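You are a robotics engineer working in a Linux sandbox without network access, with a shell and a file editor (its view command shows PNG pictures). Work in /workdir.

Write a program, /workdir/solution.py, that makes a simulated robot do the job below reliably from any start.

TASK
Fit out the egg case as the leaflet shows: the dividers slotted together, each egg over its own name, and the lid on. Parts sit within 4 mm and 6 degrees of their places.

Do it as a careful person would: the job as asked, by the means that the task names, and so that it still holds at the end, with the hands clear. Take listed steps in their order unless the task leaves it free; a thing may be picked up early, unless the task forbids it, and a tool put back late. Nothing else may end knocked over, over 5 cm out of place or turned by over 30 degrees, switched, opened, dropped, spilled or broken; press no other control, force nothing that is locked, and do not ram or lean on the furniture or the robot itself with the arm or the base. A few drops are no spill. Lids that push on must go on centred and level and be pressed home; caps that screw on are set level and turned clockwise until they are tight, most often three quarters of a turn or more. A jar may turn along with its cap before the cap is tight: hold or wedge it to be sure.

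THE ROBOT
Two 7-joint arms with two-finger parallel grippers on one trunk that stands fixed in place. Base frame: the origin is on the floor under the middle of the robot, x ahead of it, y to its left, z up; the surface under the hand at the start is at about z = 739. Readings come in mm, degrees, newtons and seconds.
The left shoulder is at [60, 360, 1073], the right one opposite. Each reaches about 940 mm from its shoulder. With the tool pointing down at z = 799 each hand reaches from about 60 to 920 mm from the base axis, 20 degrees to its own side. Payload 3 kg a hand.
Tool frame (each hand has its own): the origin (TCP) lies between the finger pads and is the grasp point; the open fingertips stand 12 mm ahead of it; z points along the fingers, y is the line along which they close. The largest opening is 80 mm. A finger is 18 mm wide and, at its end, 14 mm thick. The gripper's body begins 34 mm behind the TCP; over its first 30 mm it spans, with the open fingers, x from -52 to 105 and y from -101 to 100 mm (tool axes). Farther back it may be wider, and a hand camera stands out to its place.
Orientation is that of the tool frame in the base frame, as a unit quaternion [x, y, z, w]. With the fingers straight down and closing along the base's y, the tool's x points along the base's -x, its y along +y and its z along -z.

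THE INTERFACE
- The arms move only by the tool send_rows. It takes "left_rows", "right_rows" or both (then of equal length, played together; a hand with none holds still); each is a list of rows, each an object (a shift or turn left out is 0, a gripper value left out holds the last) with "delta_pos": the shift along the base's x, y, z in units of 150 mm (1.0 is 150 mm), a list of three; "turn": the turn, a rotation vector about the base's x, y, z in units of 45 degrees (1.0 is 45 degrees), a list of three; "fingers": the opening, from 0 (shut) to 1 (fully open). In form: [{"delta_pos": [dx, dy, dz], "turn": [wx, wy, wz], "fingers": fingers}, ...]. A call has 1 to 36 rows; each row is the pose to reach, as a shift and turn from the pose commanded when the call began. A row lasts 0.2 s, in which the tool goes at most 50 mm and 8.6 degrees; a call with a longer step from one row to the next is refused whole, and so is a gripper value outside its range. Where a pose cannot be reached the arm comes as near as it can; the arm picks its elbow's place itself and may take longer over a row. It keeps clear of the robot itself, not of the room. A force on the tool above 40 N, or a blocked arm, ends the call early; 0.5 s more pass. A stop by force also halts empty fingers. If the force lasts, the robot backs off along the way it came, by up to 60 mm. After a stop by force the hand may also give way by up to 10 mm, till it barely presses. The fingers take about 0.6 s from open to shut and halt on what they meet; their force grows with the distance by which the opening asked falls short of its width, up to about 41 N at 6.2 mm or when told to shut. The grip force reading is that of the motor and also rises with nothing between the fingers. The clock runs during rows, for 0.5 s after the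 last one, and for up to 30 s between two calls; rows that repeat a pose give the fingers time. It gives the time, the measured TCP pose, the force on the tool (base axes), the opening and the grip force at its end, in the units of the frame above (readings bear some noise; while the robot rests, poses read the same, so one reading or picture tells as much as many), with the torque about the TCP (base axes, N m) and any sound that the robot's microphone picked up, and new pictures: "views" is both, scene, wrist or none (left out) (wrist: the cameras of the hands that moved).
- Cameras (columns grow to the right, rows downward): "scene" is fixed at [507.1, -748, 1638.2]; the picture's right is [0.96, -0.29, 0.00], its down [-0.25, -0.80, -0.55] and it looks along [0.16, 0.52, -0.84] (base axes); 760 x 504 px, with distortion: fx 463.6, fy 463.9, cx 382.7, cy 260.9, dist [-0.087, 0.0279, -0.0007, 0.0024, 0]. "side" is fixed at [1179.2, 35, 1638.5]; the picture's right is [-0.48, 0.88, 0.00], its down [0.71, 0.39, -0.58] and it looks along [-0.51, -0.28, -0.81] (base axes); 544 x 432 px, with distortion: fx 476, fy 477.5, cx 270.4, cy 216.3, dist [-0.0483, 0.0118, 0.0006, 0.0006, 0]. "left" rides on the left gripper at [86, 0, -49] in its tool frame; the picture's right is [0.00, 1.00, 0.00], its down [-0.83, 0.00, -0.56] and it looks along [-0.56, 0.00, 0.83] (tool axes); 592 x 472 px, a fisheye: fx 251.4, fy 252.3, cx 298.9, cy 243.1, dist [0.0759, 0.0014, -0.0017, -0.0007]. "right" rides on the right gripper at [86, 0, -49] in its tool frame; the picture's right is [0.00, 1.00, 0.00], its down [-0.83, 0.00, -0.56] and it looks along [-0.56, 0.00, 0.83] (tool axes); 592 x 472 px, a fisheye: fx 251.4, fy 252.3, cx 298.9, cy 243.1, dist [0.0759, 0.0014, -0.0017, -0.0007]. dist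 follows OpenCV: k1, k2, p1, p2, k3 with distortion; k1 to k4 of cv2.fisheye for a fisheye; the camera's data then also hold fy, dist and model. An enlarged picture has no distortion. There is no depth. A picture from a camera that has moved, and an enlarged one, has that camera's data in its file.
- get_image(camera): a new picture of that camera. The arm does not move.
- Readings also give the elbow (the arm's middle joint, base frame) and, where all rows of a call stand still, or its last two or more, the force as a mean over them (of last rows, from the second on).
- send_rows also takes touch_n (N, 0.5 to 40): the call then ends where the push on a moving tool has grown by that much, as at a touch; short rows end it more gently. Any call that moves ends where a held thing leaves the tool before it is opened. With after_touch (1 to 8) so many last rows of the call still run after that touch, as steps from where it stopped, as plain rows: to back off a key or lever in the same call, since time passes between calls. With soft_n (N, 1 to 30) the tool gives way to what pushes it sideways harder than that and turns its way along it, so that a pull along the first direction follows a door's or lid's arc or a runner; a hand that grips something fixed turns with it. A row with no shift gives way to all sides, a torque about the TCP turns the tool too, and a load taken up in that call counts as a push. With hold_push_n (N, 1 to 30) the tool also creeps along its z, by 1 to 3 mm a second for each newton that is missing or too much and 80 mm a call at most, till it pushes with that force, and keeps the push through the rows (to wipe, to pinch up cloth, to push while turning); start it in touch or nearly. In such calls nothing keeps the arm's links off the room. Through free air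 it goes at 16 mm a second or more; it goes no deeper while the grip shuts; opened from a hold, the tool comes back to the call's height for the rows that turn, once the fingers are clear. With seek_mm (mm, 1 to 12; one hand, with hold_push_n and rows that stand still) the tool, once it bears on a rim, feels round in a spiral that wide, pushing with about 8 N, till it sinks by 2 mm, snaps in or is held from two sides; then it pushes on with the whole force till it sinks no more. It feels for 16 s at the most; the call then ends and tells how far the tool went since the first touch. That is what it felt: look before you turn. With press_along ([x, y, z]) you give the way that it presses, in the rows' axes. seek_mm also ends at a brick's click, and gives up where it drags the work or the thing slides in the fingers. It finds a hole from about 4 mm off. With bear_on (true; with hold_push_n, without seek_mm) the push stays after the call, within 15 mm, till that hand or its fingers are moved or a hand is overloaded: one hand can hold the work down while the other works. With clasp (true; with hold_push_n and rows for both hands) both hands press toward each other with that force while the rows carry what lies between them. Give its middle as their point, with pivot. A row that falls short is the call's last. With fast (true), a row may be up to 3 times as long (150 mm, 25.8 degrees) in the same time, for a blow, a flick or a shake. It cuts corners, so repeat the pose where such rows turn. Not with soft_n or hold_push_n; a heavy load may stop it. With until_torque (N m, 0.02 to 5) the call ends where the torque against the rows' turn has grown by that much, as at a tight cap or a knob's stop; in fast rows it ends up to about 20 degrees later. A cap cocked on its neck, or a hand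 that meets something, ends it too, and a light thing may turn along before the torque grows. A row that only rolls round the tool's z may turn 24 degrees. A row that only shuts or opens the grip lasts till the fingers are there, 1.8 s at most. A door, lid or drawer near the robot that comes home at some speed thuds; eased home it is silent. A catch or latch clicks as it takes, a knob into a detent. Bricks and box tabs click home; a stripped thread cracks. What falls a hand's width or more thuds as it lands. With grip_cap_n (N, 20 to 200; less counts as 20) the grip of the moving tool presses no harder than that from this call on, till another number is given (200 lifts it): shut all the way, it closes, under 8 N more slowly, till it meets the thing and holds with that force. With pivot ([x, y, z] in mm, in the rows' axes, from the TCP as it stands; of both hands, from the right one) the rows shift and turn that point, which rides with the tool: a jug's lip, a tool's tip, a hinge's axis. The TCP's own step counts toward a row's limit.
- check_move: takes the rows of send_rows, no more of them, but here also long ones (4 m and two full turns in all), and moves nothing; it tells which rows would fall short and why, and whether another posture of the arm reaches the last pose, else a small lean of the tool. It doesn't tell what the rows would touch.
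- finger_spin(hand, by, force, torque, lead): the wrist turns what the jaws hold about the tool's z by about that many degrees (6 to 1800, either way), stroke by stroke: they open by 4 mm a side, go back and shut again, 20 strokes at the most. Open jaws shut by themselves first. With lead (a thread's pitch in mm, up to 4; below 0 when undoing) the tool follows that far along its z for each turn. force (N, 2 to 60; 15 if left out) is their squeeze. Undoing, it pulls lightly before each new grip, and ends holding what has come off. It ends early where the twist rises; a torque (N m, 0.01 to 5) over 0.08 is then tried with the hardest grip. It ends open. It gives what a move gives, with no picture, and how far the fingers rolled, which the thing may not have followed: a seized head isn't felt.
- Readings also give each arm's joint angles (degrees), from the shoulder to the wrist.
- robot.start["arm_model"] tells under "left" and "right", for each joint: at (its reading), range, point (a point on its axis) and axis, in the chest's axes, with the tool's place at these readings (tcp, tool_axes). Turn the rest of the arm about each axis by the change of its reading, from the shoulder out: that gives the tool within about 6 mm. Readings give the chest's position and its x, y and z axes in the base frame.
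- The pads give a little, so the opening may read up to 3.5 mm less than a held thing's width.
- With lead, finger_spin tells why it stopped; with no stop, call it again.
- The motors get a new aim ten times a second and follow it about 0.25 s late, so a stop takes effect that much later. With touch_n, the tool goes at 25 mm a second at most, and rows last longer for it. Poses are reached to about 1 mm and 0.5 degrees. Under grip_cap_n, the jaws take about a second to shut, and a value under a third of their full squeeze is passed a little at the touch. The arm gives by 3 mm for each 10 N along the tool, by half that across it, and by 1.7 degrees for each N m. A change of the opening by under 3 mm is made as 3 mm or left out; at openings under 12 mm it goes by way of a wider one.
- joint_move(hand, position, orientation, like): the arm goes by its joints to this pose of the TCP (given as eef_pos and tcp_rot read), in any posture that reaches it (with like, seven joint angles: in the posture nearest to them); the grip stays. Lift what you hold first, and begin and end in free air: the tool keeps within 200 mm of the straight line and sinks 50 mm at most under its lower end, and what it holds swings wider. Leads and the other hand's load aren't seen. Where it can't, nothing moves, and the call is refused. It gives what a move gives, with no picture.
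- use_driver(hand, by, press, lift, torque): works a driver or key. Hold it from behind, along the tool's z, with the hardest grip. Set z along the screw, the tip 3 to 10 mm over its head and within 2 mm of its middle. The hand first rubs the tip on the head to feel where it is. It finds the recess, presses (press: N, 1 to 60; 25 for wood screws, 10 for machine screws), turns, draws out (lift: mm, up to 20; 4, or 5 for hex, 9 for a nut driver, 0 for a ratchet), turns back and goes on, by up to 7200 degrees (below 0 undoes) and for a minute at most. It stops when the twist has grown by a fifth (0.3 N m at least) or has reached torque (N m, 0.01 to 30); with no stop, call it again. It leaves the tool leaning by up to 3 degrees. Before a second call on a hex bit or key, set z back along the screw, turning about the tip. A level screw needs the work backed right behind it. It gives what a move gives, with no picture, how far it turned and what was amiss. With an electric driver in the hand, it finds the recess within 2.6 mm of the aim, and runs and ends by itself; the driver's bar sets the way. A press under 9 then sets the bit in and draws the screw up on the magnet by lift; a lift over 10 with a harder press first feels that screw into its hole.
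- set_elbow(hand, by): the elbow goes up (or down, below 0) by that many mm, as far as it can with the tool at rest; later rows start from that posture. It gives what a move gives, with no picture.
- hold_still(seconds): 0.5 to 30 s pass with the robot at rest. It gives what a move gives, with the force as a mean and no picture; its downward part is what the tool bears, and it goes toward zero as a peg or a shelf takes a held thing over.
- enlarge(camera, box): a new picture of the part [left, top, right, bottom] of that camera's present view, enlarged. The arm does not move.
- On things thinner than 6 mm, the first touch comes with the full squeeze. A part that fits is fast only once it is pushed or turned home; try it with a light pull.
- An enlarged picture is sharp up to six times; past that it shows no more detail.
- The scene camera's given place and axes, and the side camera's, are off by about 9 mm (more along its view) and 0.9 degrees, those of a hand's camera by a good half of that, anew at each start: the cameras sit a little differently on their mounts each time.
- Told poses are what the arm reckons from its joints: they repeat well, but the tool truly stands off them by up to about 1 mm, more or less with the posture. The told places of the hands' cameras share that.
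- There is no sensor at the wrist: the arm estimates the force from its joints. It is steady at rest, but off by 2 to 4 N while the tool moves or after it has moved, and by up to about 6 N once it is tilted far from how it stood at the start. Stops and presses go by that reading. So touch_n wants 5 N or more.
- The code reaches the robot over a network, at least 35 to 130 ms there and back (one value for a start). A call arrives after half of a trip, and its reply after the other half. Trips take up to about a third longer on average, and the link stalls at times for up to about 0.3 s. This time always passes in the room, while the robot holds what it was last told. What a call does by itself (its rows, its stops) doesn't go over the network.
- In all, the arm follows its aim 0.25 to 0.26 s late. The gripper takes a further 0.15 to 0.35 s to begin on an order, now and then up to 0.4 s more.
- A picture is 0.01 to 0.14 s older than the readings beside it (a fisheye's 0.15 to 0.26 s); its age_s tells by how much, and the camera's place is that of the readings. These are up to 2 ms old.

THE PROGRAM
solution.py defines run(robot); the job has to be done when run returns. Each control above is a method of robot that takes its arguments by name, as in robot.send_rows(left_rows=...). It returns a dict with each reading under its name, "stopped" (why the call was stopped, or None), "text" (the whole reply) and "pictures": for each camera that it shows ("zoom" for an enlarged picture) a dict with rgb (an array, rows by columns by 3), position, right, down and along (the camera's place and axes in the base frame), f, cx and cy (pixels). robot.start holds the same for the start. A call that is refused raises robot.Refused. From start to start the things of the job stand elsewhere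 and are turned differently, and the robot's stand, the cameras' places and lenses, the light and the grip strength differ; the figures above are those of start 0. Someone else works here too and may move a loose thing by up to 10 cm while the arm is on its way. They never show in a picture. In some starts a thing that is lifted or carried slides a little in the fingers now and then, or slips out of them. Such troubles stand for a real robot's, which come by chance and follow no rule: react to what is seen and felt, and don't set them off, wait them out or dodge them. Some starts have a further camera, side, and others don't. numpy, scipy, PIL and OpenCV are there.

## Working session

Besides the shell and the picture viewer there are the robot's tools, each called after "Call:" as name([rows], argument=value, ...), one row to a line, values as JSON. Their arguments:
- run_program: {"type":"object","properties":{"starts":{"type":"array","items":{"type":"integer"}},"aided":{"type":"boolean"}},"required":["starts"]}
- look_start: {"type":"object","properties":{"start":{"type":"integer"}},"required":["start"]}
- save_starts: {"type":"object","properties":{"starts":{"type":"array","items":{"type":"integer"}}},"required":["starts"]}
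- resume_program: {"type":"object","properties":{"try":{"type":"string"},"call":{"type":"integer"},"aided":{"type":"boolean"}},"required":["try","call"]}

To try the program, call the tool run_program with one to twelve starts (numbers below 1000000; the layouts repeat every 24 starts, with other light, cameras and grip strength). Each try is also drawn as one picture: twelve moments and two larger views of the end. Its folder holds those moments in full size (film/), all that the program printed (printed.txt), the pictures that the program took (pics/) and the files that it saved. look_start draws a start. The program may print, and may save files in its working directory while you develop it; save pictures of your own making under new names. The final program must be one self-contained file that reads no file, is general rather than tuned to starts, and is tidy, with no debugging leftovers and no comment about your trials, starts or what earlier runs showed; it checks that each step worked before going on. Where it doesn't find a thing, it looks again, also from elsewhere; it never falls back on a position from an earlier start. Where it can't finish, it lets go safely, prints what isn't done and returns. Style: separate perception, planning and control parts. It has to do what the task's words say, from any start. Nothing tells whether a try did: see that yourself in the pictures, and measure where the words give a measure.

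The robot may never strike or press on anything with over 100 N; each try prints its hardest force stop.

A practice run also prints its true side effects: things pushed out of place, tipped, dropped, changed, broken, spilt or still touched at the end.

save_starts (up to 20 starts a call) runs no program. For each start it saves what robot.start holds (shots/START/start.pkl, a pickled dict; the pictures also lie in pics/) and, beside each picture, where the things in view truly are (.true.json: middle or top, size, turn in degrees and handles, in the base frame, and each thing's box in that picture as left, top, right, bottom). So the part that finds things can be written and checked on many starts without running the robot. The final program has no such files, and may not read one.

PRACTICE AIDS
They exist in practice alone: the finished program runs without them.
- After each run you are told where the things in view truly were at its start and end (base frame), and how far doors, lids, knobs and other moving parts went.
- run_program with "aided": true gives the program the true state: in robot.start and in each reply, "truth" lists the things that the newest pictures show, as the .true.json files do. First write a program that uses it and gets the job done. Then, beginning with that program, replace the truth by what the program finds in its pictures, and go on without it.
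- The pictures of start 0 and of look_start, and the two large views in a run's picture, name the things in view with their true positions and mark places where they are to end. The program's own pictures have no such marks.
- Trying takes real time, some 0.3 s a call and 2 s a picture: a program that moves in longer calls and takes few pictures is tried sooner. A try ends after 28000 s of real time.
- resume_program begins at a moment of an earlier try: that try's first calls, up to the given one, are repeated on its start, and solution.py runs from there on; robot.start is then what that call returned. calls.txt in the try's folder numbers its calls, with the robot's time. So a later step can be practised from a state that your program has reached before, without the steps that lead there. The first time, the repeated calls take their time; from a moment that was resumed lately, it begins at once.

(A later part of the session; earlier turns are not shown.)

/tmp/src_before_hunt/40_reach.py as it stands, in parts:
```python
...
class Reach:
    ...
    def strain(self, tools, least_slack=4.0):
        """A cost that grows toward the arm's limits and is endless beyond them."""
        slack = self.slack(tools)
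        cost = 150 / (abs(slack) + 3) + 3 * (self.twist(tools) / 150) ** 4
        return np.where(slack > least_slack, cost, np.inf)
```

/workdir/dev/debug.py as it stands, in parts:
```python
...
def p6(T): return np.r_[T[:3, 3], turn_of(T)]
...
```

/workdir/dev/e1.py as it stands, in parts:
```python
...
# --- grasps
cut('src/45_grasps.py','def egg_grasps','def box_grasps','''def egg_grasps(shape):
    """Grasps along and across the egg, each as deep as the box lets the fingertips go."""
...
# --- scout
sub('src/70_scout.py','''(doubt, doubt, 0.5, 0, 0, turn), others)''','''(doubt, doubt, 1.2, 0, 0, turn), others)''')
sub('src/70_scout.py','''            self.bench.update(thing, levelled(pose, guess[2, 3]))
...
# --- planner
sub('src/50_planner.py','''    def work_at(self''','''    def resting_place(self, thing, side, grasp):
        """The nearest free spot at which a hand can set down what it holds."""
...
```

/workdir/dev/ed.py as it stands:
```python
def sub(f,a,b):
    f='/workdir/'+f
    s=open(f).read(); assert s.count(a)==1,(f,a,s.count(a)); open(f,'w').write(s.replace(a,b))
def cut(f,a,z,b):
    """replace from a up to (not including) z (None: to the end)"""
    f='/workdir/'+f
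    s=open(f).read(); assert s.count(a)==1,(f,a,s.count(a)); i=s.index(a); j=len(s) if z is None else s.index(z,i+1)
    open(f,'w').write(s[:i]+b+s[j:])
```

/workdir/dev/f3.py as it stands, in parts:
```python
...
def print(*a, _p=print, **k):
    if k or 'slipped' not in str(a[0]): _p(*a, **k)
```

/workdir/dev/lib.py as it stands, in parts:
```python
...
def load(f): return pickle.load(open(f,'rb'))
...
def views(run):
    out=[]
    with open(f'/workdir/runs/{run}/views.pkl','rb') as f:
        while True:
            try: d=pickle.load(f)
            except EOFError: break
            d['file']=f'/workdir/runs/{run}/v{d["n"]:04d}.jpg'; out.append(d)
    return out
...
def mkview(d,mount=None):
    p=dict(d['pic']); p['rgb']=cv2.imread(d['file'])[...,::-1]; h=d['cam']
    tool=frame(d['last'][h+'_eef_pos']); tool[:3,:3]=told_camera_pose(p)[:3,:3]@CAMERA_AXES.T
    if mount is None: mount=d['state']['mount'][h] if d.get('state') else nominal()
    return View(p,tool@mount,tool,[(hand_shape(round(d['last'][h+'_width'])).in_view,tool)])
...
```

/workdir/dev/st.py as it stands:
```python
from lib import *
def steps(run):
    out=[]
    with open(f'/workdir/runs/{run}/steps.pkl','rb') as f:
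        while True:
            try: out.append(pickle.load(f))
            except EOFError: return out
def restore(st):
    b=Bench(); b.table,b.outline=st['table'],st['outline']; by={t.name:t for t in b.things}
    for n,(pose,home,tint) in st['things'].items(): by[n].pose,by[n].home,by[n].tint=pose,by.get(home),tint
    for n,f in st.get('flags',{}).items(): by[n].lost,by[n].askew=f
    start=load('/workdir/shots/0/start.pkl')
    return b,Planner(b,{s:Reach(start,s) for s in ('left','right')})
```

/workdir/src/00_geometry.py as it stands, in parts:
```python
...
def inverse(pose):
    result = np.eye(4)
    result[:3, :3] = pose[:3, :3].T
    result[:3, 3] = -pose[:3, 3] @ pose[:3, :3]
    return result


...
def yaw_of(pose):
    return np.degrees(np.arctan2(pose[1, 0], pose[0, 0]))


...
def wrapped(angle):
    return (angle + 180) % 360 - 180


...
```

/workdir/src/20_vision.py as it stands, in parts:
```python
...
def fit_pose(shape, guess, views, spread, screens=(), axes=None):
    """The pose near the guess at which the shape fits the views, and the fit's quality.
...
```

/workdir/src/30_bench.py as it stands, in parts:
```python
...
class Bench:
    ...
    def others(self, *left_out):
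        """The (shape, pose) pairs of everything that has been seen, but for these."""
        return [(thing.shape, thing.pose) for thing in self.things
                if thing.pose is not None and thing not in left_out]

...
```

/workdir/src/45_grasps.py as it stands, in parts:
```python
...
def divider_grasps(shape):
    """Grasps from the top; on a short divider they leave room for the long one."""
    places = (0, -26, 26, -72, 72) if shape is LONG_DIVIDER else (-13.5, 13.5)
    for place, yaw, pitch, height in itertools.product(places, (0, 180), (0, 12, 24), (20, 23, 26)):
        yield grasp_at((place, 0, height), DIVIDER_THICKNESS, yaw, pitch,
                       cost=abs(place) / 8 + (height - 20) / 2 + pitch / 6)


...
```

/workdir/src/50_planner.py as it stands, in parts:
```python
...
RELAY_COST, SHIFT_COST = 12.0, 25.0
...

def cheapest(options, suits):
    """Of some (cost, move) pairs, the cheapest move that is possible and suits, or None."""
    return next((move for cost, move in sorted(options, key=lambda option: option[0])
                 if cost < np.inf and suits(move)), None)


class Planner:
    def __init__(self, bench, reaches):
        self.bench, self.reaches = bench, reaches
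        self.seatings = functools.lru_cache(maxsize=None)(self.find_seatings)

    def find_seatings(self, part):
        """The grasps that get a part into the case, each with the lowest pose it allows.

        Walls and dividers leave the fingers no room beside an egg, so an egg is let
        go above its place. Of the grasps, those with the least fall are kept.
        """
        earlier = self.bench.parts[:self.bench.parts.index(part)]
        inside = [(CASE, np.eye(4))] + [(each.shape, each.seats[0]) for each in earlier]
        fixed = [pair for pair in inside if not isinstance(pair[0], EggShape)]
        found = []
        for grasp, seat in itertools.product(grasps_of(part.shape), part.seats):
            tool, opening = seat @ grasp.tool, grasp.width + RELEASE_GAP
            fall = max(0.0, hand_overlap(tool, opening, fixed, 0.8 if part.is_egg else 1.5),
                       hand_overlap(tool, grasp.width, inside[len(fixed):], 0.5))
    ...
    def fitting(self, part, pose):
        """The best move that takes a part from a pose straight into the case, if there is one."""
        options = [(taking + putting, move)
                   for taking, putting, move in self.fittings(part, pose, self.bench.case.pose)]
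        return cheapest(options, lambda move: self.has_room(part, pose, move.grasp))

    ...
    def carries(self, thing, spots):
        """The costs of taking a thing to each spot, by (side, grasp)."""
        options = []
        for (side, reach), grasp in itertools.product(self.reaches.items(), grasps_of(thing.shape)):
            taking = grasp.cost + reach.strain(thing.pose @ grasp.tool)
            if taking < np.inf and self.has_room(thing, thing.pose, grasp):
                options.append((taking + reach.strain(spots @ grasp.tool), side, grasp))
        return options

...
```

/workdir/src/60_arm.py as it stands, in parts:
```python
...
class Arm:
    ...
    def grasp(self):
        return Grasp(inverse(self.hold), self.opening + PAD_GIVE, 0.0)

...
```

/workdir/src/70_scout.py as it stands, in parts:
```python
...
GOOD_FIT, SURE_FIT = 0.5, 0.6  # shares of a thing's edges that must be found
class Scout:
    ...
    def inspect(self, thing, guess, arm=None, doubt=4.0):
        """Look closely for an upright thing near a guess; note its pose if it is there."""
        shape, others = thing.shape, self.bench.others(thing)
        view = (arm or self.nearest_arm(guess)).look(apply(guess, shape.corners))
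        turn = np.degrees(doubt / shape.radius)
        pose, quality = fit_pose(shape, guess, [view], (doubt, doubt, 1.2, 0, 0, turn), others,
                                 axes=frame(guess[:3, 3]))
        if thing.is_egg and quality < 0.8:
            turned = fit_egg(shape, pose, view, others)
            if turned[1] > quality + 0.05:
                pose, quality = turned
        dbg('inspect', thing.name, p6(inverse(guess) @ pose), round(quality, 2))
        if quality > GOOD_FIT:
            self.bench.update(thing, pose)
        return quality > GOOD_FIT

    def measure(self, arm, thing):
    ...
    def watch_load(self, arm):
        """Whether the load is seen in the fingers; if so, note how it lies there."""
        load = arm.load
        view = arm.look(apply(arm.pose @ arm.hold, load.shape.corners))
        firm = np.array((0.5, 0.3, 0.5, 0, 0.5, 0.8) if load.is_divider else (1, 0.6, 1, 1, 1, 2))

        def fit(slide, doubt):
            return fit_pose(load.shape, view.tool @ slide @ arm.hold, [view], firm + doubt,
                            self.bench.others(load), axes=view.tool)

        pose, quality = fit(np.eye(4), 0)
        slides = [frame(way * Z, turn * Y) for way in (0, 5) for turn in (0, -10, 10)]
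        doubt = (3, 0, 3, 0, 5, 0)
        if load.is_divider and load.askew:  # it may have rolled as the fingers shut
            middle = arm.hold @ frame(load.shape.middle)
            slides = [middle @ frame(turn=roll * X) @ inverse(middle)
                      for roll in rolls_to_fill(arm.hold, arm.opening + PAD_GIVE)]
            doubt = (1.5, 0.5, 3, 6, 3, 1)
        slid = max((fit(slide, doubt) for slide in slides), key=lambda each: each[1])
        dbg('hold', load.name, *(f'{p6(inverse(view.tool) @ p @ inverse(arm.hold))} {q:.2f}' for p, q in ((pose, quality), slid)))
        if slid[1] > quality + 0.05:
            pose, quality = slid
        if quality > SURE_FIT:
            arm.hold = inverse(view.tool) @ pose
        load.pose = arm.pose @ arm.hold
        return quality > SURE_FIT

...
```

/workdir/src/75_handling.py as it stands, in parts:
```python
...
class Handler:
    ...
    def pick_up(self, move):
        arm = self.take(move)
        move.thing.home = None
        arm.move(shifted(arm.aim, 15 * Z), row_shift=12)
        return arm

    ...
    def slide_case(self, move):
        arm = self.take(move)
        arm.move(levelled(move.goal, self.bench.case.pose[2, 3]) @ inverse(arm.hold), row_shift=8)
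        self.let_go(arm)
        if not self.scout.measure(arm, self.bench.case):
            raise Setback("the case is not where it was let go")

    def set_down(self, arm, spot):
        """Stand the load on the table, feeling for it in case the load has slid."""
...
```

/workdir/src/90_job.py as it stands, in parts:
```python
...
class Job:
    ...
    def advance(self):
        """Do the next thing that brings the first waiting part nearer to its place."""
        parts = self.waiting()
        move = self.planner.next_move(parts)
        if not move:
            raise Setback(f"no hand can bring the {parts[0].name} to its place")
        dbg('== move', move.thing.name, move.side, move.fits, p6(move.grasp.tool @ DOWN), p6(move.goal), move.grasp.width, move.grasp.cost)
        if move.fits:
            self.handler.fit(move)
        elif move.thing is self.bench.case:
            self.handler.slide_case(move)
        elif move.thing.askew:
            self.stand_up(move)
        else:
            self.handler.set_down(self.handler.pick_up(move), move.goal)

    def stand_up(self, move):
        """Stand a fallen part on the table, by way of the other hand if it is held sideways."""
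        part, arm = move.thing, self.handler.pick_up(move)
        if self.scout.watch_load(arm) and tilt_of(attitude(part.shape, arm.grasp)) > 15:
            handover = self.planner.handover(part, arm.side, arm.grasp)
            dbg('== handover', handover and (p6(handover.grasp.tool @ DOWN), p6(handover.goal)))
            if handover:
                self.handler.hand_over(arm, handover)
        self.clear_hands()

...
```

```bash
cd /workdir/dev && cat > t39.py <<'E'
from st import *
from multiprocessing import Pool
SP=[(1,.6,1,1,1,2),(1,.6,1,1,1,6),(2,.6,1.5,1.5,4,6),(2,.6,1.5,4,4,8)]
def one(run):
    run=run.split('/')[-1]; vs=views(run); out=[]; done=set()
    for d in vs:
        T={t['name']:t for t in d['truth']}; st=d['state']
        if d['cam'] in st['hold'] and 'egg' in (n:=st['hold'][d['cam']][0]) and 'boxed '+n in T and n not in done:
            done.add(n); b,_=restore(st); th=[t for t in b.things if t.name==n][0]
            v=mkview(d); t=T['boxed '+n]; g=v.tool@st['hold'][d['cam']][1]; row=[t['tilt'],wrapped(t['yaw']-yaw_of(g))]
            for sp in SP:
                p,q=fit_pose(th.shape,g,[v],sp,b.others(th),axes=v.tool); row.append(wrapped(t['yaw']-yaw_of(p)))
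            out.append(((n[:6],d['cam'][0]),row+list(p6(inverse(v.tool)@p@inverse(st['hold'][d['cam']][1]))[3:5])))
    return out
R=collections.defaultdict(list)
with Pool(2) as p:
    for o in p.map(one,sys.argv[1:]):
        for k,r in o: R[k].append(r)
np.set_printoptions(precision=1)
for k in sorted(R): a=np.array(R[k]); print(k,len(a),a.mean(0),a.std(0))
E
OMP_NUM_THREADS=1 python3 t39.py ../runs/023_* ../runs/020_*
```

```text
('dove e', 'l') 12 [ 0.3 -0.3 -0.4 -0.3 -0.3 -0.2  0.3 -1.4] [0.8 0.8 0.4 0.4 0.5 0.4 0.8 1.7]
('dove e', 'r') 2 [ 0.   0.1 -0.3 -0.5 -0.4 -0.   0.4 -0.1] [0.  0.3 0.2 0.  0.1 0.5 0.3 1. ]
('grebe ', 'l') 12 [ 0.1 -0.2 -0.5 -0.5 -0.9 -0.4  0.1 -0.5] [0.3 0.4 0.4 0.4 1.5 0.5 0.4 0.3]
('grebe ', 'r') 2 [ 0.   0.2 -0.1 -0.4 -5.3 -5.3  0.2 -2.9] [0.  0.1 0.1 0.3 0.2 0.1 0.  0.5]
('kestre', 'l') 13 [ 0.5 -0.9 -0.7 -0.7 -1.1 -1.   0.1 -0.8] [1.1 2.  1.  1.3 0.8 0.7 0.7 0.7]
('nightj', 'l') 14 [ 0.3 -0.6 -0.4 -0.5 -0.7 -0.6 -0.1 -1.4] [0.8 1.2 0.5 0.6 1.2 1.2 0.8 1.8]
('plover', 'l') 12 [ 0.  -0.2 -0.3 -0.3 -0.2 -0.1  0.3 -0.1] [0.  0.3 0.4 0.4 0.4 0.5 0.2 0.4]
('plover', 'r') 2 [ 0.   0.3 -0.5 -0.6 -0.6 -0.6 -0.3 -0.8] [0.  0.1 0.2 0.2 0.2 0.2 0.  0. ]
('rook e', 'l') 14 [ 1.6  0.1 -0.5 -0.6 -0.9 -0.9  0.1  1.2] [4.1 2.  1.  0.8 0.6 0.5 0.2 3.9]
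('starli', 'l') 13 [ 0.  -1.2 -0.8 -0.8 -0.7 -0.7  0.1 -2.6] [0.  1.1 0.6 0.6 0.5 0.5 0.3 0.5]
('thrush', 'l') 12 [ 0.  -1.  -1.4 -1.8 -2.  -1.7 -0.2 -2.6] [0.  0.5 0.7 0.9 1.3 1.3 1.  1.8]
('thrush', 'r') 2 [ 0.   0.5  1.1  1.2  0.5  1.2  0.7 -3. ] [0.  0.3 0.  0.1 0.6 0.1 0.2 0.2]
```

```bash
cd /workdir/dev && python3 - <<'E'
from ed import *
sub('src/70_scout.py',"else (1, 0.6, 1, 1, 1, 2))","else (1, 0.6, 1, 1, 1, 0.6))")
sub('src/70_scout.py',"        doubt = (3, 0, 3, 0, 5, 0)\n","        doubt = (3, 0, 3, 0, 5, 0 if load.is_divider else 3)\n")
sub('src/70_scout.py',"""        if quality > SURE_FIT:
            arm.hold = inverse(view.tool) @ pose
        load.pose = arm.pose @ arm.hold
        return quality > SURE_FIT""","""        if quality > GOOD_FIT:
            arm.hold = inverse(view.tool) @ pose
        load.pose = arm.pose @ arm.hold
        return quality > GOOD_FIT""")
sub('src/45_grasps.py',"cost=abs(place) / 8 + (height","cost=(place / 12) ** 2 + (height")
sub('src/50_planner.py','''def cheapest(options, suits):
    """Of some (cost, move) pairs, the cheapest move that is possible and suits, or None."""
    return next((move for cost, move in sorted(options, key=lambda option: option[0])
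                 if cost < np.inf and suits(move)), None)


''','')
sub('src/50_planner.py','''(self.find_seatings)
''','''(self.find_seatings)
        self.failed = []  # the moves that ended in a setback

    def distrust(self, thing, side, grasp):
        """The extra cost of a grasp that has failed more than once."""
        failures = sum(move.thing is thing and move.side == side
                       and np.allclose(move.grasp.tool, grasp.tool, rtol=0.3, atol=0.2)
                       for move in self.failed)
        return RELAY_COST * max(0, failures - 1)

    def cheapest(self, options, suits):
        """Of some (cost, move) pairs, the cheapest move that is possible and suits, or None."""
        ranked = sorted(options, key=lambda option: option[0] + self.distrust(*option[1][:3]))
        return next((move for cost, move in ranked if cost < np.inf and suits(move)), None)
''')
sub('src/50_planner.py',"""            taking = grasp.cost + reach.strain(thing.pose @ grasp.tool)
""","""            taking = grasp.cost + reach.strain(thing.pose @ grasp.tool)
            taking += self.distrust(thing, side, grasp)
""")
cut('src/90_job.py',"        if move.fits:\n","    def stand_up",'''        try:
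            if move.fits:
                self.handler.fit(move)
            elif move.thing is self.bench.case:
                self.handler.slide_case(move)
            elif move.thing.askew:
                self.stand_up(move)
            else:
                self.handler.set_down(self.handler.pick_up(move), move.goal)
        except Setback:
            self.planner.failed.append(move)
            raise

''')
E
sed -i 's/return cheapest(/return self.cheapest(/' ../src/50_planner.py; grep -h "^refit" ../runs/02[03]_*/log.txt ../runs/016_*/log.txt | sed -E 's/refit ([a-z ]+) \[.*\] ([0-9.]+)/\2 \1/' | sort -n | head -12 | tr '\n' ';'; echo;  grep -h "^inspect" ../runs/02[03]_*/log.txt ../runs/016_*/log.txt | sed -E 's/inspect ([a-z ]+) \[.*\] ([0-9.]+)/\2 \1/' | awk '$1>0.42' | sort -n | head -40 | tr '\n' ';'; echo; grep -h "^egg " ../runs/02[0-3]_*/log.txt ../runs/016_*/log.txt | sed -E 's/egg ([a-z ]+) \[[^]]*\] ([0-9.]+).*/\2 \1/' | sort -n | head -8 | tr '\n' ';'; echo; grep -h "^leaflet" ../runs/02[0-3]_*/log.txt | awk '{print $NF}' | sort -n | head -8 | tr '\n' ' '; cd ..; ./build.sh dev/debug.py
```

```text
0.49 long divider;0.76 thrush egg;0.77 starling egg;0.77 thrush egg;0.78 dove egg;0.78 lid;0.78 thrush egg;0.78 thrush egg;0.79 nightjar egg;0.79 starling egg;0.79 starling egg;0.79 thrush egg;
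0.48 case;0.63 long divider;0.68 case;0.68 long divider;0.69 long divider;0.69 long divider;0.69 long divider;0.7 case;0.7 case;0.7 case;0.7 case;0.7 case;0.7 middle short divider;0.71 case;0.71 long divider;0.71 long divider;0.71 long divider;0.72 case;0.72 case;0.73 case;0.73 case;0.73 case;0.73 lid;0.73 long divider;0.73 long divider;0.74 case;0.74 case;0.74 case;0.74 case;0.74 case;0.74 case;0.74 case;0.74 case;0.74 case;0.74 grebe egg;0.74 grebe egg;0.74 lid;0.74 long divider;0.74 long divider;0.74 nightjar egg;
0.49 plover egg;0.54 kestrel egg;0.54 kestrel egg;0.54 kestrel egg;0.55 kestrel egg;0.55 plover egg;0.56 plover egg;0.56 plover egg;
0.7 0.72 0.76 0.76 0.77 0.78 0.79 0.79 2360 solution.py
```

Call:
run_program(starts=[112,114,115,116,117,118,119,120,121,124], aided=true)

```text
start 112: the program ran to its end; ended at 486 s after 273 calls; force stops 0; side effects: none; picture: runs/024_start112/film.png
truly, at the start (base frame, mm): egg case middle [798.0, -168.0, 771.0], turned -119.0 degrees; long divider middle [670.0, -498.0, 763.0], turned -119.0 degrees; short divider middle [565.0, -440.0, 763.0], turned -119.0 degrees; short divider middle [600.0, -459.0, 763.0], turned -119.0 degrees; short divider middle [635.0, -478.0, 763.0], turned -119.0 degrees; boxed thrush egg middle [657.0, -16.0, 759.0], turned -62.0 degrees; boxed dove egg middle [860.0, 27.0, 760.0], turned -123.0 degrees; boxed plover egg middle [665.0, 157.0, 764.0], turned -69.0 degrees; boxed rook egg middle [777.0, 63.0, 763.0], turned -71.0 degrees; boxed kestrel egg middle [860.0, 143.0, 763.0], turned -63.0 degrees; boxed grebe egg middle [643.0, 59.0, 762.0], turned -99.0 degrees; boxed nightjar egg middle [835.0, 252.0, 761.0], turned -82.0 degrees; boxed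 starling egg middle [714.0, 252.0, 760.0], turned -75.0 degrees; glazed lid middle [836.0, -478.0, 760.0], turned -115.0 degrees; divider rack middle [618.0, -469.0, 752.0], turned -119.0 degrees
truly, at the end (base frame, mm): egg case middle [694.0, -141.0, 771.0], turned -146.0 degrees; long divider middle [694.0, -141.0, 763.0], turned -146.0 degrees; short divider middle [650.0, -170.0, 763.0], turned -56.0 degrees; short divider middle [737.0, -112.0, 763.0], turned -56.0 degrees; short divider middle [694.0, -141.0, 763.0], turned -56.0 degrees; boxed thrush egg middle [772.0, -119.0, 767.0], turned -145.0 degrees; boxed dove egg middle [731.0, -147.0, 768.0], turned -146.0 degrees; boxed plover egg middle [688.0, -177.0, 772.0], turned -146.0 degrees; boxed rook egg middle [644.0, -206.0, 771.0], turned -147.0 degrees; boxed kestrel egg middle [744.0, -76.0, 771.0], turned -146.0 degrees; boxed grebe egg middle [701.0, -105.0, 770.0], turned -146.0 degrees; boxed nightjar egg middle [658.0, -135.0, 769.0], turned -146.0 degrees; boxed starling egg middle [616.0, -163.0, 768.0], turned -147.0 degrees; glazed lid middle [695.0, -141.0, 809.0], turned -146.0 degrees; divider rack middle [618.0, -469.0, 752.0], turned -119.0 degrees
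The egg case is fitted out.

start 114: the program ran to its end; ended at 489 s after 271 calls; force stops 0; side effects: none; picture: runs/024_start114/film.png
truly, at the start (base frame, mm): egg case middle [778.0, -8.0, 769.0], turned -117.0 degrees; long divider middle [784.0, -304.0, 761.0], turned -95.0 degrees; short divider middle [665.0, -293.0, 761.0], turned -95.0 degrees; short divider middle [705.0, -297.0, 761.0], turned -95.0 degrees; short divider middle [745.0, -300.0, 761.0], turned -95.0 degrees; boxed thrush egg middle [834.0, 169.0, 757.0], turned -57.0 degrees; boxed dove egg middle [937.0, 224.0, 758.0], turned -94.0 degrees; boxed plover egg middle [645.0, 273.0, 761.0], turned -99.0 degrees; boxed rook egg middle [762.0, 270.0, 761.0], turned -111.0 degrees; boxed kestrel egg middle [842.0, 303.0, 760.0], turned -55.0 degrees; boxed grebe egg middle [687.0, 172.0, 760.0], turned -112.0 degrees; boxed nightjar egg middle [702.0, 394.0, 758.0], turned -47.0 degrees; boxed starling egg middle [626.0, 401.0, 758.0], turned -81.0 degrees; glazed lid middle [941.0, -290.0, 758.0], turned -110.0 degrees; divider rack middle [725.0, -299.0, 750.0], turned -95.0 degrees
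truly, at the end (base frame, mm): egg case middle [670.0, -2.0, 769.0], turned -89.0 degrees; long divider middle [670.0, -1.0, 761.0], turned -89.0 degrees; short divider middle [671.0, -53.0, 761.0], turned -180.0 degrees; short divider middle [670.0, 51.0, 761.0], turned -179.0 degrees; short divider middle [670.0, -1.0, 761.0], turned -179.0 degrees; boxed thrush egg middle [695.0, 75.0, 765.0], turned -90.0 degrees; boxed dove egg middle [696.0, 25.0, 766.0], turned -90.0 degrees; boxed plover egg middle [696.0, -28.0, 769.0], turned -90.0 degrees; boxed rook egg middle [697.0, -78.0, 769.0], turned -91.0 degrees; boxed kestrel egg middle [644.0, 76.0, 768.0], turned -91.0 degrees; boxed grebe egg middle [644.0, 24.0, 768.0], turned -90.0 degrees; boxed nightjar egg middle [644.0, -28.0, 766.0], turned -90.0 degrees; boxed starling egg middle [646.0, -78.0, 766.0], turned -91.0 degrees; glazed lid middle [670.0, -2.0, 807.0], turned -90.0 degrees; divider rack middle [724.0, -298.0, 750.0], turned -95.0 degrees
The egg case is fitted out.

start 115: the program ran to its end; ended at 488 s after 268 calls; force stops 0; side effects: none; picture: runs/024_start115/film.png
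truly, at the start (base frame, mm): egg case middle [797.0, 123.0, 768.0], turned -99.0 degrees; long divider middle [820.0, -134.0, 760.0], turned -77.0 degrees; short divider middle [703.0, -160.0, 760.0], turned -77.0 degrees; short divider middle [742.0, -151.0, 760.0], turned -77.0 degrees; short divider middle [781.0, -142.0, 760.0], turned -77.0 degrees; boxed thrush egg middle [675.0, 313.0, 756.0], turned -37.0 degrees; boxed dove egg middle [765.0, 346.0, 757.0], turned -99.0 degrees; boxed plover egg middle [547.0, 381.0, 761.0], turned -38.0 degrees; boxed rook egg middle [681.0, 445.0, 760.0], turned -59.0 degrees; boxed kestrel egg middle [824.0, 418.0, 759.0], turned -48.0 degrees; boxed grebe egg middle [634.0, 223.0, 759.0], turned -76.0 degrees; boxed nightjar egg middle [744.0, 512.0, 758.0], turned -47.0 degrees; boxed starling egg middle [566.0, 489.0, 757.0], turned -56.0 degrees; glazed lid middle [926.0, -150.0, 757.0], turned -77.0 degrees
truly, at the end (base frame, mm): egg case middle [664.0, 68.0, 768.0], turned -72.0 degrees; long divider middle [664.0, 68.0, 760.0], turned -72.0 degrees; short divider middle [681.0, 19.0, 760.0], turned -162.0 degrees; short divider middle [649.0, 118.0, 760.0], turned -162.0 degrees; short divider middle [664.0, 69.0, 760.0], turned -162.0 degrees; boxed thrush egg middle [664.0, 151.0, 764.0], turned -73.0 degrees; boxed dove egg middle [680.0, 102.0, 765.0], turned -72.0 degrees; boxed plover egg middle [697.0, 52.0, 769.0], turned -72.0 degrees; boxed rook egg middle [712.0, 3.0, 768.0], turned -73.0 degrees; boxed kestrel egg middle [614.0, 136.0, 767.0], turned -74.0 degrees; boxed grebe egg middle [631.0, 85.0, 767.0], turned -73.0 degrees; boxed nightjar egg middle [647.0, 35.0, 766.0], turned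 -72.0 degrees; boxed starling egg middle [663.0, -14.0, 765.0], turned -73.0 degrees; glazed lid middle [664.0, 69.0, 806.0], turned -72.0 degrees
The egg case is fitted out.

start 116: the program ran to its end; ended at 472 s after 261 calls; force stops 0; side effects: none; picture: runs/024_start116/film.png
truly, at the start (base frame, mm): egg case middle [728.0, 33.0, 765.0], turned -81.0 degrees; long divider middle [724.0, -278.0, 757.0], turned -97.0 degrees; short divider middle [605.0, -264.0, 757.0], turned -97.0 degrees; short divider middle [645.0, -269.0, 757.0], turned -97.0 degrees; short divider middle [684.0, -274.0, 757.0], turned -97.0 degrees; boxed thrush egg middle [704.0, 204.0, 753.0], turned -86.0 degrees; boxed dove egg middle [845.0, 106.0, 754.0], turned -99.0 degrees; boxed plover egg middle [604.0, 284.0, 757.0], turned -92.0 degrees; boxed rook egg middle [850.0, 321.0, 757.0], turned -118.0 degrees; boxed kestrel egg middle [829.0, 224.0, 756.0], turned -105.0 degrees; boxed grebe egg middle [639.0, 212.0, 756.0], turned -87.0 degrees; boxed nightjar egg middle [715.0, 415.0, 754.0], turned -100.0 degrees; boxed starling egg middle [634.0, 389.0, 754.0], turned -119.0 degrees; glazed lid middle [851.0, -259.0, 754.0], turned -94.0 degrees; divider rack middle [664.0, -271.0, 746.0], turned -97.0 degrees
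truly, at the end (base frame, mm): egg case middle [645.0, 23.0, 765.0], turned -99.0 degrees; long divider middle [646.0, 23.0, 757.0], turned -99.0 degrees; short divider middle [637.0, -28.0, 757.0], turned 171.0 degrees; short divider middle [654.0, 75.0, 757.0], turned 171.0 degrees; short divider middle [645.0, 23.0, 757.0], turned 171.0 degrees; boxed thrush egg middle [683.0, 97.0, 761.0], turned -100.0 degrees; boxed dove egg middle [675.0, 45.0, 762.0], turned -98.0 degrees; boxed plover egg middle [667.0, -7.0, 765.0], turned -99.0 degrees; boxed rook egg middle [659.0, -58.0, 765.0], turned -100.0 degrees; boxed kestrel egg middle [632.0, 104.0, 764.0], turned -99.0 degrees; boxed grebe egg middle [623.0, 53.0, 764.0], turned -99.0 degrees; boxed nightjar egg middle [615.0, 2.0, 762.0], turned -100.0 degrees; boxed starling egg middle [607.0, -49.0, 762.0], turned -99.0 degrees; glazed lid middle [645.0, 24.0, 803.0], turned -99.0 degrees; divider rack middle [665.0, -271.0, 746.0], turned -97.0 degrees
The egg case is fitted out.

start 117: the program ran to its end; ended at 473 s after 281 calls; force stops 1, the hardest at 40 N; side effects: none; picture: runs/024_start117/film.png
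truly, at the start (base frame, mm): egg case middle [749.0, -52.0, 769.0], turned -71.0 degrees; long divider middle [718.0, -324.0, 761.0], turned -98.0 degrees; short divider middle [599.0, -306.0, 761.0], turned -98.0 degrees; short divider middle [638.0, -312.0, 761.0], turned -98.0 degrees; short divider middle [678.0, -318.0, 761.0], turned -98.0 degrees; boxed thrush egg middle [719.0, 131.0, 757.0], turned -97.0 degrees; boxed dove egg middle [833.0, 139.0, 758.0], turned -115.0 degrees; boxed plover egg middle [621.0, 234.0, 762.0], turned -78.0 degrees; boxed rook egg middle [747.0, 254.0, 761.0], turned -126.0 degrees; boxed kestrel egg middle [869.0, 243.0, 760.0], turned -72.0 degrees; boxed grebe egg middle [605.0, 99.0, 760.0], turned -85.0 degrees; boxed nightjar egg middle [757.0, 323.0, 759.0], turned -93.0 degrees; boxed starling egg middle [660.0, 328.0, 758.0], turned -85.0 degrees; glazed lid middle [846.0, -372.0, 758.0], turned -91.0 degrees; divider rack middle [658.0, -315.0, 750.0], turned -98.0 degrees
truly, at the end (base frame, mm): egg case middle [630.0, -73.0, 769.0], turned -90.0 degrees; long divider middle [631.0, -73.0, 761.0], turned -90.0 degrees; short divider middle [631.0, -124.0, 761.0], turned -179.0 degrees; short divider middle [631.0, -20.0, 761.0], turned -180.0 degrees; short divider middle [631.0, -73.0, 761.0], turned -179.0 degrees; boxed thrush egg middle [655.0, 6.0, 765.0], turned -91.0 degrees; boxed dove egg middle [657.0, -47.0, 766.0], turned -89.0 degrees; boxed plover egg middle [656.0, -99.0, 770.0], turned -89.0 degrees; boxed rook egg middle [656.0, -149.0, 769.0], turned -87.0 degrees; boxed kestrel egg middle [605.0, 5.0, 768.0], turned -90.0 degrees; boxed grebe egg middle [603.0, -47.0, 768.0], turned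 -90.0 degrees; boxed nightjar egg middle [603.0, -99.0, 767.0], turned -89.0 degrees; boxed starling egg middle [605.0, -149.0, 766.0], turned -90.0 degrees; glazed lid middle [630.0, -73.0, 807.0], turned -89.0 degrees; divider rack middle [659.0, -315.0, 750.0], turned -98.0 degrees
Setback: the fingers did not get hold of the kestrel egg.
The egg case is fitted out.

start 118: the program ran to its end; ended at 606 s after 331 calls; force stops 0; side effects: none; picture: runs/024_start118/film.png
truly, at the start (base frame, mm): egg case middle [820.0, -147.0, 774.0], turned -86.0 degrees; long divider middle [718.0, -416.0, 766.0], turned -100.0 degrees; short divider middle [600.0, -395.0, 766.0], turned -100.0 degrees; short divider middle [639.0, -402.0, 766.0], turned -100.0 degrees; short divider middle [679.0, -409.0, 766.0], turned -100.0 degrees; boxed thrush egg middle [690.0, 2.0, 762.0], turned -108.0 degrees; boxed dove egg middle [860.0, 61.0, 763.0], turned -129.0 degrees; boxed plover egg middle [713.0, 168.0, 767.0], turned -89.0 degrees; boxed rook egg middle [786.0, 151.0, 766.0], turned -130.0 degrees; boxed kestrel egg middle [869.0, 157.0, 765.0], turned -69.0 degrees; boxed grebe egg middle [673.0, 73.0, 765.0], turned -108.0 degrees; boxed nightjar egg middle [805.0, 249.0, 764.0], turned -60.0 degrees; boxed starling egg middle [704.0, 238.0, 763.0], turned -105.0 degrees; glazed lid middle [839.0, -399.0, 763.0], turned -98.0 degrees; divider rack middle [659.0, -406.0, 755.0], turned -100.0 degrees
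truly, at the end (base frame, mm): egg case middle [686.0, -149.0, 774.0], turned -104.0 degrees; long divider middle [686.0, -149.0, 766.0], turned -104.0 degrees; short divider middle [674.0, -199.0, 766.0], turned 166.0 degrees; short divider middle [699.0, -99.0, 766.0], turned 167.0 degrees; short divider middle [686.0, -149.0, 766.0], turned 166.0 degrees; boxed thrush egg middle [730.0, -79.0, 770.0], turned -103.0 degrees; boxed dove egg middle [719.0, -128.0, 771.0], turned -102.0 degrees; boxed plover egg middle [706.0, -180.0, 775.0], turned -103.0 degrees; boxed rook egg middle [692.0, -232.0, 774.0], turned -104.0 degrees; boxed kestrel egg middle [679.0, -67.0, 773.0], turned -104.0 degrees; boxed grebe egg middle [666.0, -117.0, 773.0], turned -104.0 degrees; boxed nightjar egg middle [655.0, -168.0, 772.0], turned -104.0 degrees; boxed starling egg middle [642.0, -219.0, 771.0], turned -104.0 degrees; glazed lid middle [685.0, -149.0, 812.0], turned -104.0 degrees; divider rack middle [659.0, -406.0, 755.0], turned -100.0 degrees
Setback: the case was not as it had been.
The egg case is fitted out.

start 119: the program ran to its end; ended at 445 s after 260 calls; force stops 0; side effects: none; picture: runs/024_start119/film.png
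truly, at the start (base frame, mm): egg case middle [796.0, -34.0, 765.0], turned -126.0 degrees; long divider middle [708.0, -310.0, 757.0], turned -97.0 degrees; short divider middle [589.0, -295.0, 757.0], turned -97.0 degrees; short divider middle [629.0, -300.0, 757.0], turned -97.0 degrees; short divider middle [669.0, -305.0, 757.0], turned -97.0 degrees; boxed thrush egg middle [741.0, 142.0, 753.0], turned -81.0 degrees; boxed dove egg middle [809.0, 136.0, 754.0], turned -124.0 degrees; boxed plover egg middle [615.0, 219.0, 758.0], turned -69.0 degrees; boxed rook egg middle [773.0, 225.0, 757.0], turned -73.0 degrees; boxed kestrel egg middle [887.0, 210.0, 757.0], turned -112.0 degrees; boxed grebe egg middle [597.0, 107.0, 756.0], turned -85.0 degrees; boxed nightjar egg middle [817.0, 299.0, 755.0], turned -70.0 degrees; boxed starling egg middle [647.0, 337.0, 754.0], turned -109.0 degrees; glazed lid middle [829.0, -324.0, 755.0], turned -91.0 degrees; divider rack middle [649.0, -302.0, 746.0], turned -97.0 degrees
truly, at the end (base frame, mm): egg case middle [667.0, -29.0, 765.0], turned -126.0 degrees; long divider middle [667.0, -29.0, 757.0], turned -125.0 degrees; short divider middle [637.0, -72.0, 757.0], turned -36.0 degrees; short divider middle [697.0, 14.0, 757.0], turned -36.0 degrees; short divider middle [667.0, -29.0, 758.0], turned -36.0 degrees; boxed thrush egg middle [734.0, 20.0, 761.0], turned -127.0 degrees; boxed dove egg middle [704.0, -24.0, 762.0], turned -127.0 degrees; boxed plover egg middle [673.0, -65.0, 766.0], turned -126.0 degrees; boxed rook egg middle [643.0, -105.0, 765.0], turned -129.0 degrees; boxed kestrel egg middle [691.0, 50.0, 765.0], turned -126.0 degrees; boxed grebe egg middle [660.0, 7.0, 764.0],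 turned -126.0 degrees; boxed nightjar egg middle [631.0, -36.0, 763.0], turned -126.0 degrees; boxed starling egg middle [601.0, -78.0, 762.0], turned -126.0 degrees; glazed lid middle [667.0, -29.0, 803.0], turned -126.0 degrees; divider rack middle [648.0, -302.0, 746.0], turned -97.0 degrees
The egg case is fitted out.

start 120: the program ran to its end; ended at 260 s after 216 calls; force stops 0; side effects: none; picture: runs/024_start120/film.png
truly, at the start (base frame, mm): egg case middle [763.0, -199.0, 773.0], turned -118.0 degrees; long divider middle [626.0, -509.0, 765.0], turned -108.0 degrees; short divider middle [512.0, -473.0, 765.0], turned -108.0 degrees; short divider middle [550.0, -485.0, 765.0], turned -108.0 degrees; short divider middle [588.0, -497.0, 765.0], turned -108.0 degrees; boxed thrush egg middle [758.0, -33.0, 761.0], turned -99.0 degrees; boxed dove egg middle [859.0, -46.0, 762.0], turned -113.0 degrees; boxed plover egg middle [692.0, 60.0, 766.0], turned -90.0 degrees; boxed rook egg middle [795.0, 46.0, 765.0], turned -97.0 degrees; boxed kestrel egg middle [874.0, 53.0, 765.0], turned -109.0 degrees; boxed grebe egg middle [667.0, -51.0, 764.0], turned -110.0 degrees; boxed nightjar egg middle [811.0, 132.0, 763.0], turned -84.0 degrees; boxed starling egg middle [694.0, 153.0, 762.0], turned -116.0 degrees; glazed lid middle [748.0, -464.0, 762.0], turned -101.0 degrees; divider rack middle [569.0, -491.0, 754.0], turned -108.0 degrees
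truly, at the end (base frame, mm): egg case middle [763.0, -199.0, 773.0], turned -118.0 degrees; long divider middle [626.0, -509.0, 765.0], turned -108.0 degrees; short divider middle [512.0, -473.0, 765.0], turned -108.0 degrees; short divider middle [550.0, -485.0, 765.0], turned -108.0 degrees; short divider middle [588.0, -497.0, 765.0], turned -108.0 degrees; boxed thrush egg middle [758.0, -33.0, 761.0], turned -99.0 degrees; boxed dove egg middle [859.0, -46.0, 762.0], turned -113.0 degrees; boxed plover egg middle [692.0, 60.0, 766.0], turned -90.0 degrees; boxed rook egg middle [795.0, 46.0, 765.0], turned -97.0 degrees; boxed kestrel egg middle [874.0, 53.0, 765.0], turned -109.0 degrees; boxed grebe egg middle [667.0, -51.0, 764.0], turned -110.0 degrees; boxed nightjar egg middle [811.0, 132.0, 763.0], turned -84.0 degrees; boxed starling egg middle [694.0, 153.0, 762.0], turned -116.0 degrees; glazed lid middle [748.0, -464.0, 762.0], turned -101.0 degrees; divider rack middle [569.0, -491.0, 754.0], turned -108.0 degrees
Setback: not found: plover egg, kestrel egg.
Setback: not found: plover egg, kestrel egg.
Setback: not found: plover egg, kestrel egg.
Not at their places: long divider, middle short divider, left short divider, right short divider, dove egg, plover egg, thrush egg, rook egg, nightjar egg, grebe egg, starling egg, kestrel egg, lid.

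start 121: the program ran to its end; ended at 782 s after 439 calls; force stops 0; side effects: none; picture: runs/024_start121/film.png
truly, at the start (base frame, mm): egg case middle [809.0, 88.0, 776.0], turned -75.0 degrees; long divider middle [781.0, -185.0, 768.0], turned -78.0 degrees; short divider middle [663.0, -211.0, 768.0], turned -78.0 degrees; short divider middle [702.0, -203.0, 768.0], turned -78.0 degrees; short divider middle [741.0, -194.0, 768.0], turned -78.0 degrees; boxed thrush egg middle [680.0, 151.0, 763.0], turned -75.0 degrees; boxed dove egg middle [898.0, 257.0, 765.0], turned -86.0 degrees; boxed plover egg middle [576.0, 350.0, 768.0], turned -77.0 degrees; boxed rook egg middle [763.0, 238.0, 767.0], turned -75.0 degrees; boxed kestrel egg middle [798.0, 336.0, 767.0], turned -90.0 degrees; boxed grebe egg middle [614.0, 263.0, 767.0], turned -67.0 degrees; boxed nightjar egg middle [725.0, 482.0, 765.0], turned -70.0 degrees; boxed starling egg middle [564.0, 424.0, 765.0], turned -100.0 degrees; glazed lid middle [911.0, -211.0, 765.0], turned -89.0 degrees
truly, at the end (base frame, mm): egg case middle [656.0, 54.0, 776.0], turned -88.0 degrees; long divider middle [656.0, 54.0, 768.0], turned -88.0 degrees; short divider middle [658.0, 2.0, 768.0], turned -178.0 degrees; short divider middle [654.0, 106.0, 768.0], turned 2.0 degrees; short divider middle [656.0, 54.0, 768.0], turned 2.0 degrees; boxed thrush egg middle [679.0, 134.0, 771.0], turned -91.0 degrees; boxed dove egg middle [681.0, 81.0, 773.0], turned -88.0 degrees; boxed plover egg middle [683.0, 29.0, 776.0], turned -89.0 degrees; boxed rook egg middle [683.0, -23.0, 775.0], turned -90.0 degrees; boxed kestrel egg middle [627.0, 133.0, 775.0], turned -89.0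 degrees; boxed grebe egg middle [629.0, 79.0, 775.0], turned -89.0 degrees; boxed nightjar egg middle [631.0, 27.0, 773.0], turned -89.0 degrees; boxed starling egg middle [632.0, -24.0, 773.0], turned -89.0 degrees; glazed lid middle [655.0, 54.0, 814.0], turned -88.0 degrees; divider rack middle [722.0, -198.0, 756.0], turned -78.0 degrees
Setback: the case is not where it was let go.
Setback: the right hand did not get through.
Setback: the right short divider slipped out of the fingers.
The egg case is fitted out.

start 124: the program ran to its end; ended at 732 s after 370 calls; force stops 0; side effects: eg cross2 is still touched; picture: runs/024_start124/film.png
truly, at the start (base frame, mm): egg case middle [768.0, -33.0, 764.0], turned -76.0 degrees; long divider middle [735.0, -329.0, 756.0], turned -69.0 degrees; short divider middle [623.0, -371.0, 756.0], turned -69.0 degrees; short divider middle [661.0, -357.0, 756.0], turned -69.0 degrees; short divider middle [698.0, -343.0, 756.0], turned -69.0 degrees; boxed thrush egg middle [610.0, 98.0, 751.0], turned -98.0 degrees; boxed dove egg middle [873.0, 153.0, 753.0], turned -98.0 degrees; boxed plover egg middle [636.0, 249.0, 756.0], turned -78.0 degrees; boxed rook egg middle [722.0, 222.0, 755.0], turned -133.0 degrees; boxed kestrel egg middle [835.0, 237.0, 755.0], turned -63.0 degrees; boxed grebe egg middle [685.0, 139.0, 755.0], turned -94.0 degrees; boxed nightjar egg middle [759.0, 372.0, 753.0], turned -57.0 degrees; boxed starling egg middle [662.0, 339.0, 752.0], turned -70.0 degrees; glazed lid middle [862.0, -319.0, 753.0], turned -89.0 degrees; divider rack middle [679.0, -350.0, 744.0], turned -69.0 degrees
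truly, at the end (base frame, mm): egg case middle [632.0, -91.0, 764.0], turned -93.0 degrees; long divider middle [632.0, -91.0, 756.0], turned -93.0 degrees; short divider middle [623.0, -371.0, 756.0], turned -69.0 degrees; short divider middle [661.0, -357.0, 756.0], turned -69.0 degrees; short divider middle [631.0, -84.0, 815.0], turned 177.0 degrees; boxed thrush egg middle [610.0, 98.0, 751.0], turned -98.0 degrees; boxed dove egg middle [873.0, 153.0, 753.0], turned -98.0 degrees; boxed plover egg middle [636.0, 249.0, 756.0], turned -78.0 degrees; boxed rook egg middle [722.0, 222.0, 755.0], turned -133.0 degrees; boxed kestrel egg middle [835.0, 237.0, 755.0], turned -63.0 degrees; boxed grebe egg middle [685.0, 139.0, 755.0], turned -94.0 degrees; boxed nightjar egg middle [759.0, 372.0, 753.0], turned -57.0 degrees; boxed starling egg middle [662.0, 339.0, 752.0], turned -70.0 degrees; glazed lid middle [862.0, -319.0, 753.0], turned -89.0 degrees; divider rack middle [679.0, -350.0, 744.0], turned -69.0 degrees
Setback: the case was not as it had been.
Setback: the middle short divider would not go in.
Setback: the middle short divider would not go in.
Setback: the middle short divider would not go in.
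Setback: the middle short divider would not go in.
Setback: the middle short divider would not go in.
aborted
```

```bash
cd /workdir && ls && wc -l src/* && cat build.sh && ls -d tries/* runs/* 2>/dev/null | tail -20
```

```text
build.sh
dev
pics
runs
shots
solution.py
src
start0
survey.py
survey2.py
   126 src/00_geometry.py
   301 src/10_shapes.py
   247 src/20_vision.py
   275 src/25_search.py
    88 src/30_bench.py
    65 src/40_reach.py
   155 src/45_grasps.py
   226 src/50_planner.py
   157 src/60_arm.py
    53 src/65_pilot.py
   259 src/70_scout.py
   223 src/75_handling.py
   102 src/90_job.py
  2277 total
#!/bin/bash
# build.sh [extra files appended]
cd /workdir; (for f in src/*.py; do cat $f; echo; done | sed -e :a -e '/^\n*$/{$d;N;ba' -e '}'; cat "$@" </dev/null) > solution.py; python3 -c "import ast;ast.parse(open('solution.py').read())"; wc -l solution.py
runs/023_start104
runs/023_start105
runs/023_start106
runs/023_start107
runs/023_start108
runs/023_start109
runs/023_start110
runs/023_start111
runs/023_start112
runs/023_start113
runs/024_start112
runs/024_start114
runs/024_start115
runs/024_start116
runs/024_start117
runs/024_start118
runs/024_start119
runs/024_start120
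runs/024_start121
runs/024_start124
```

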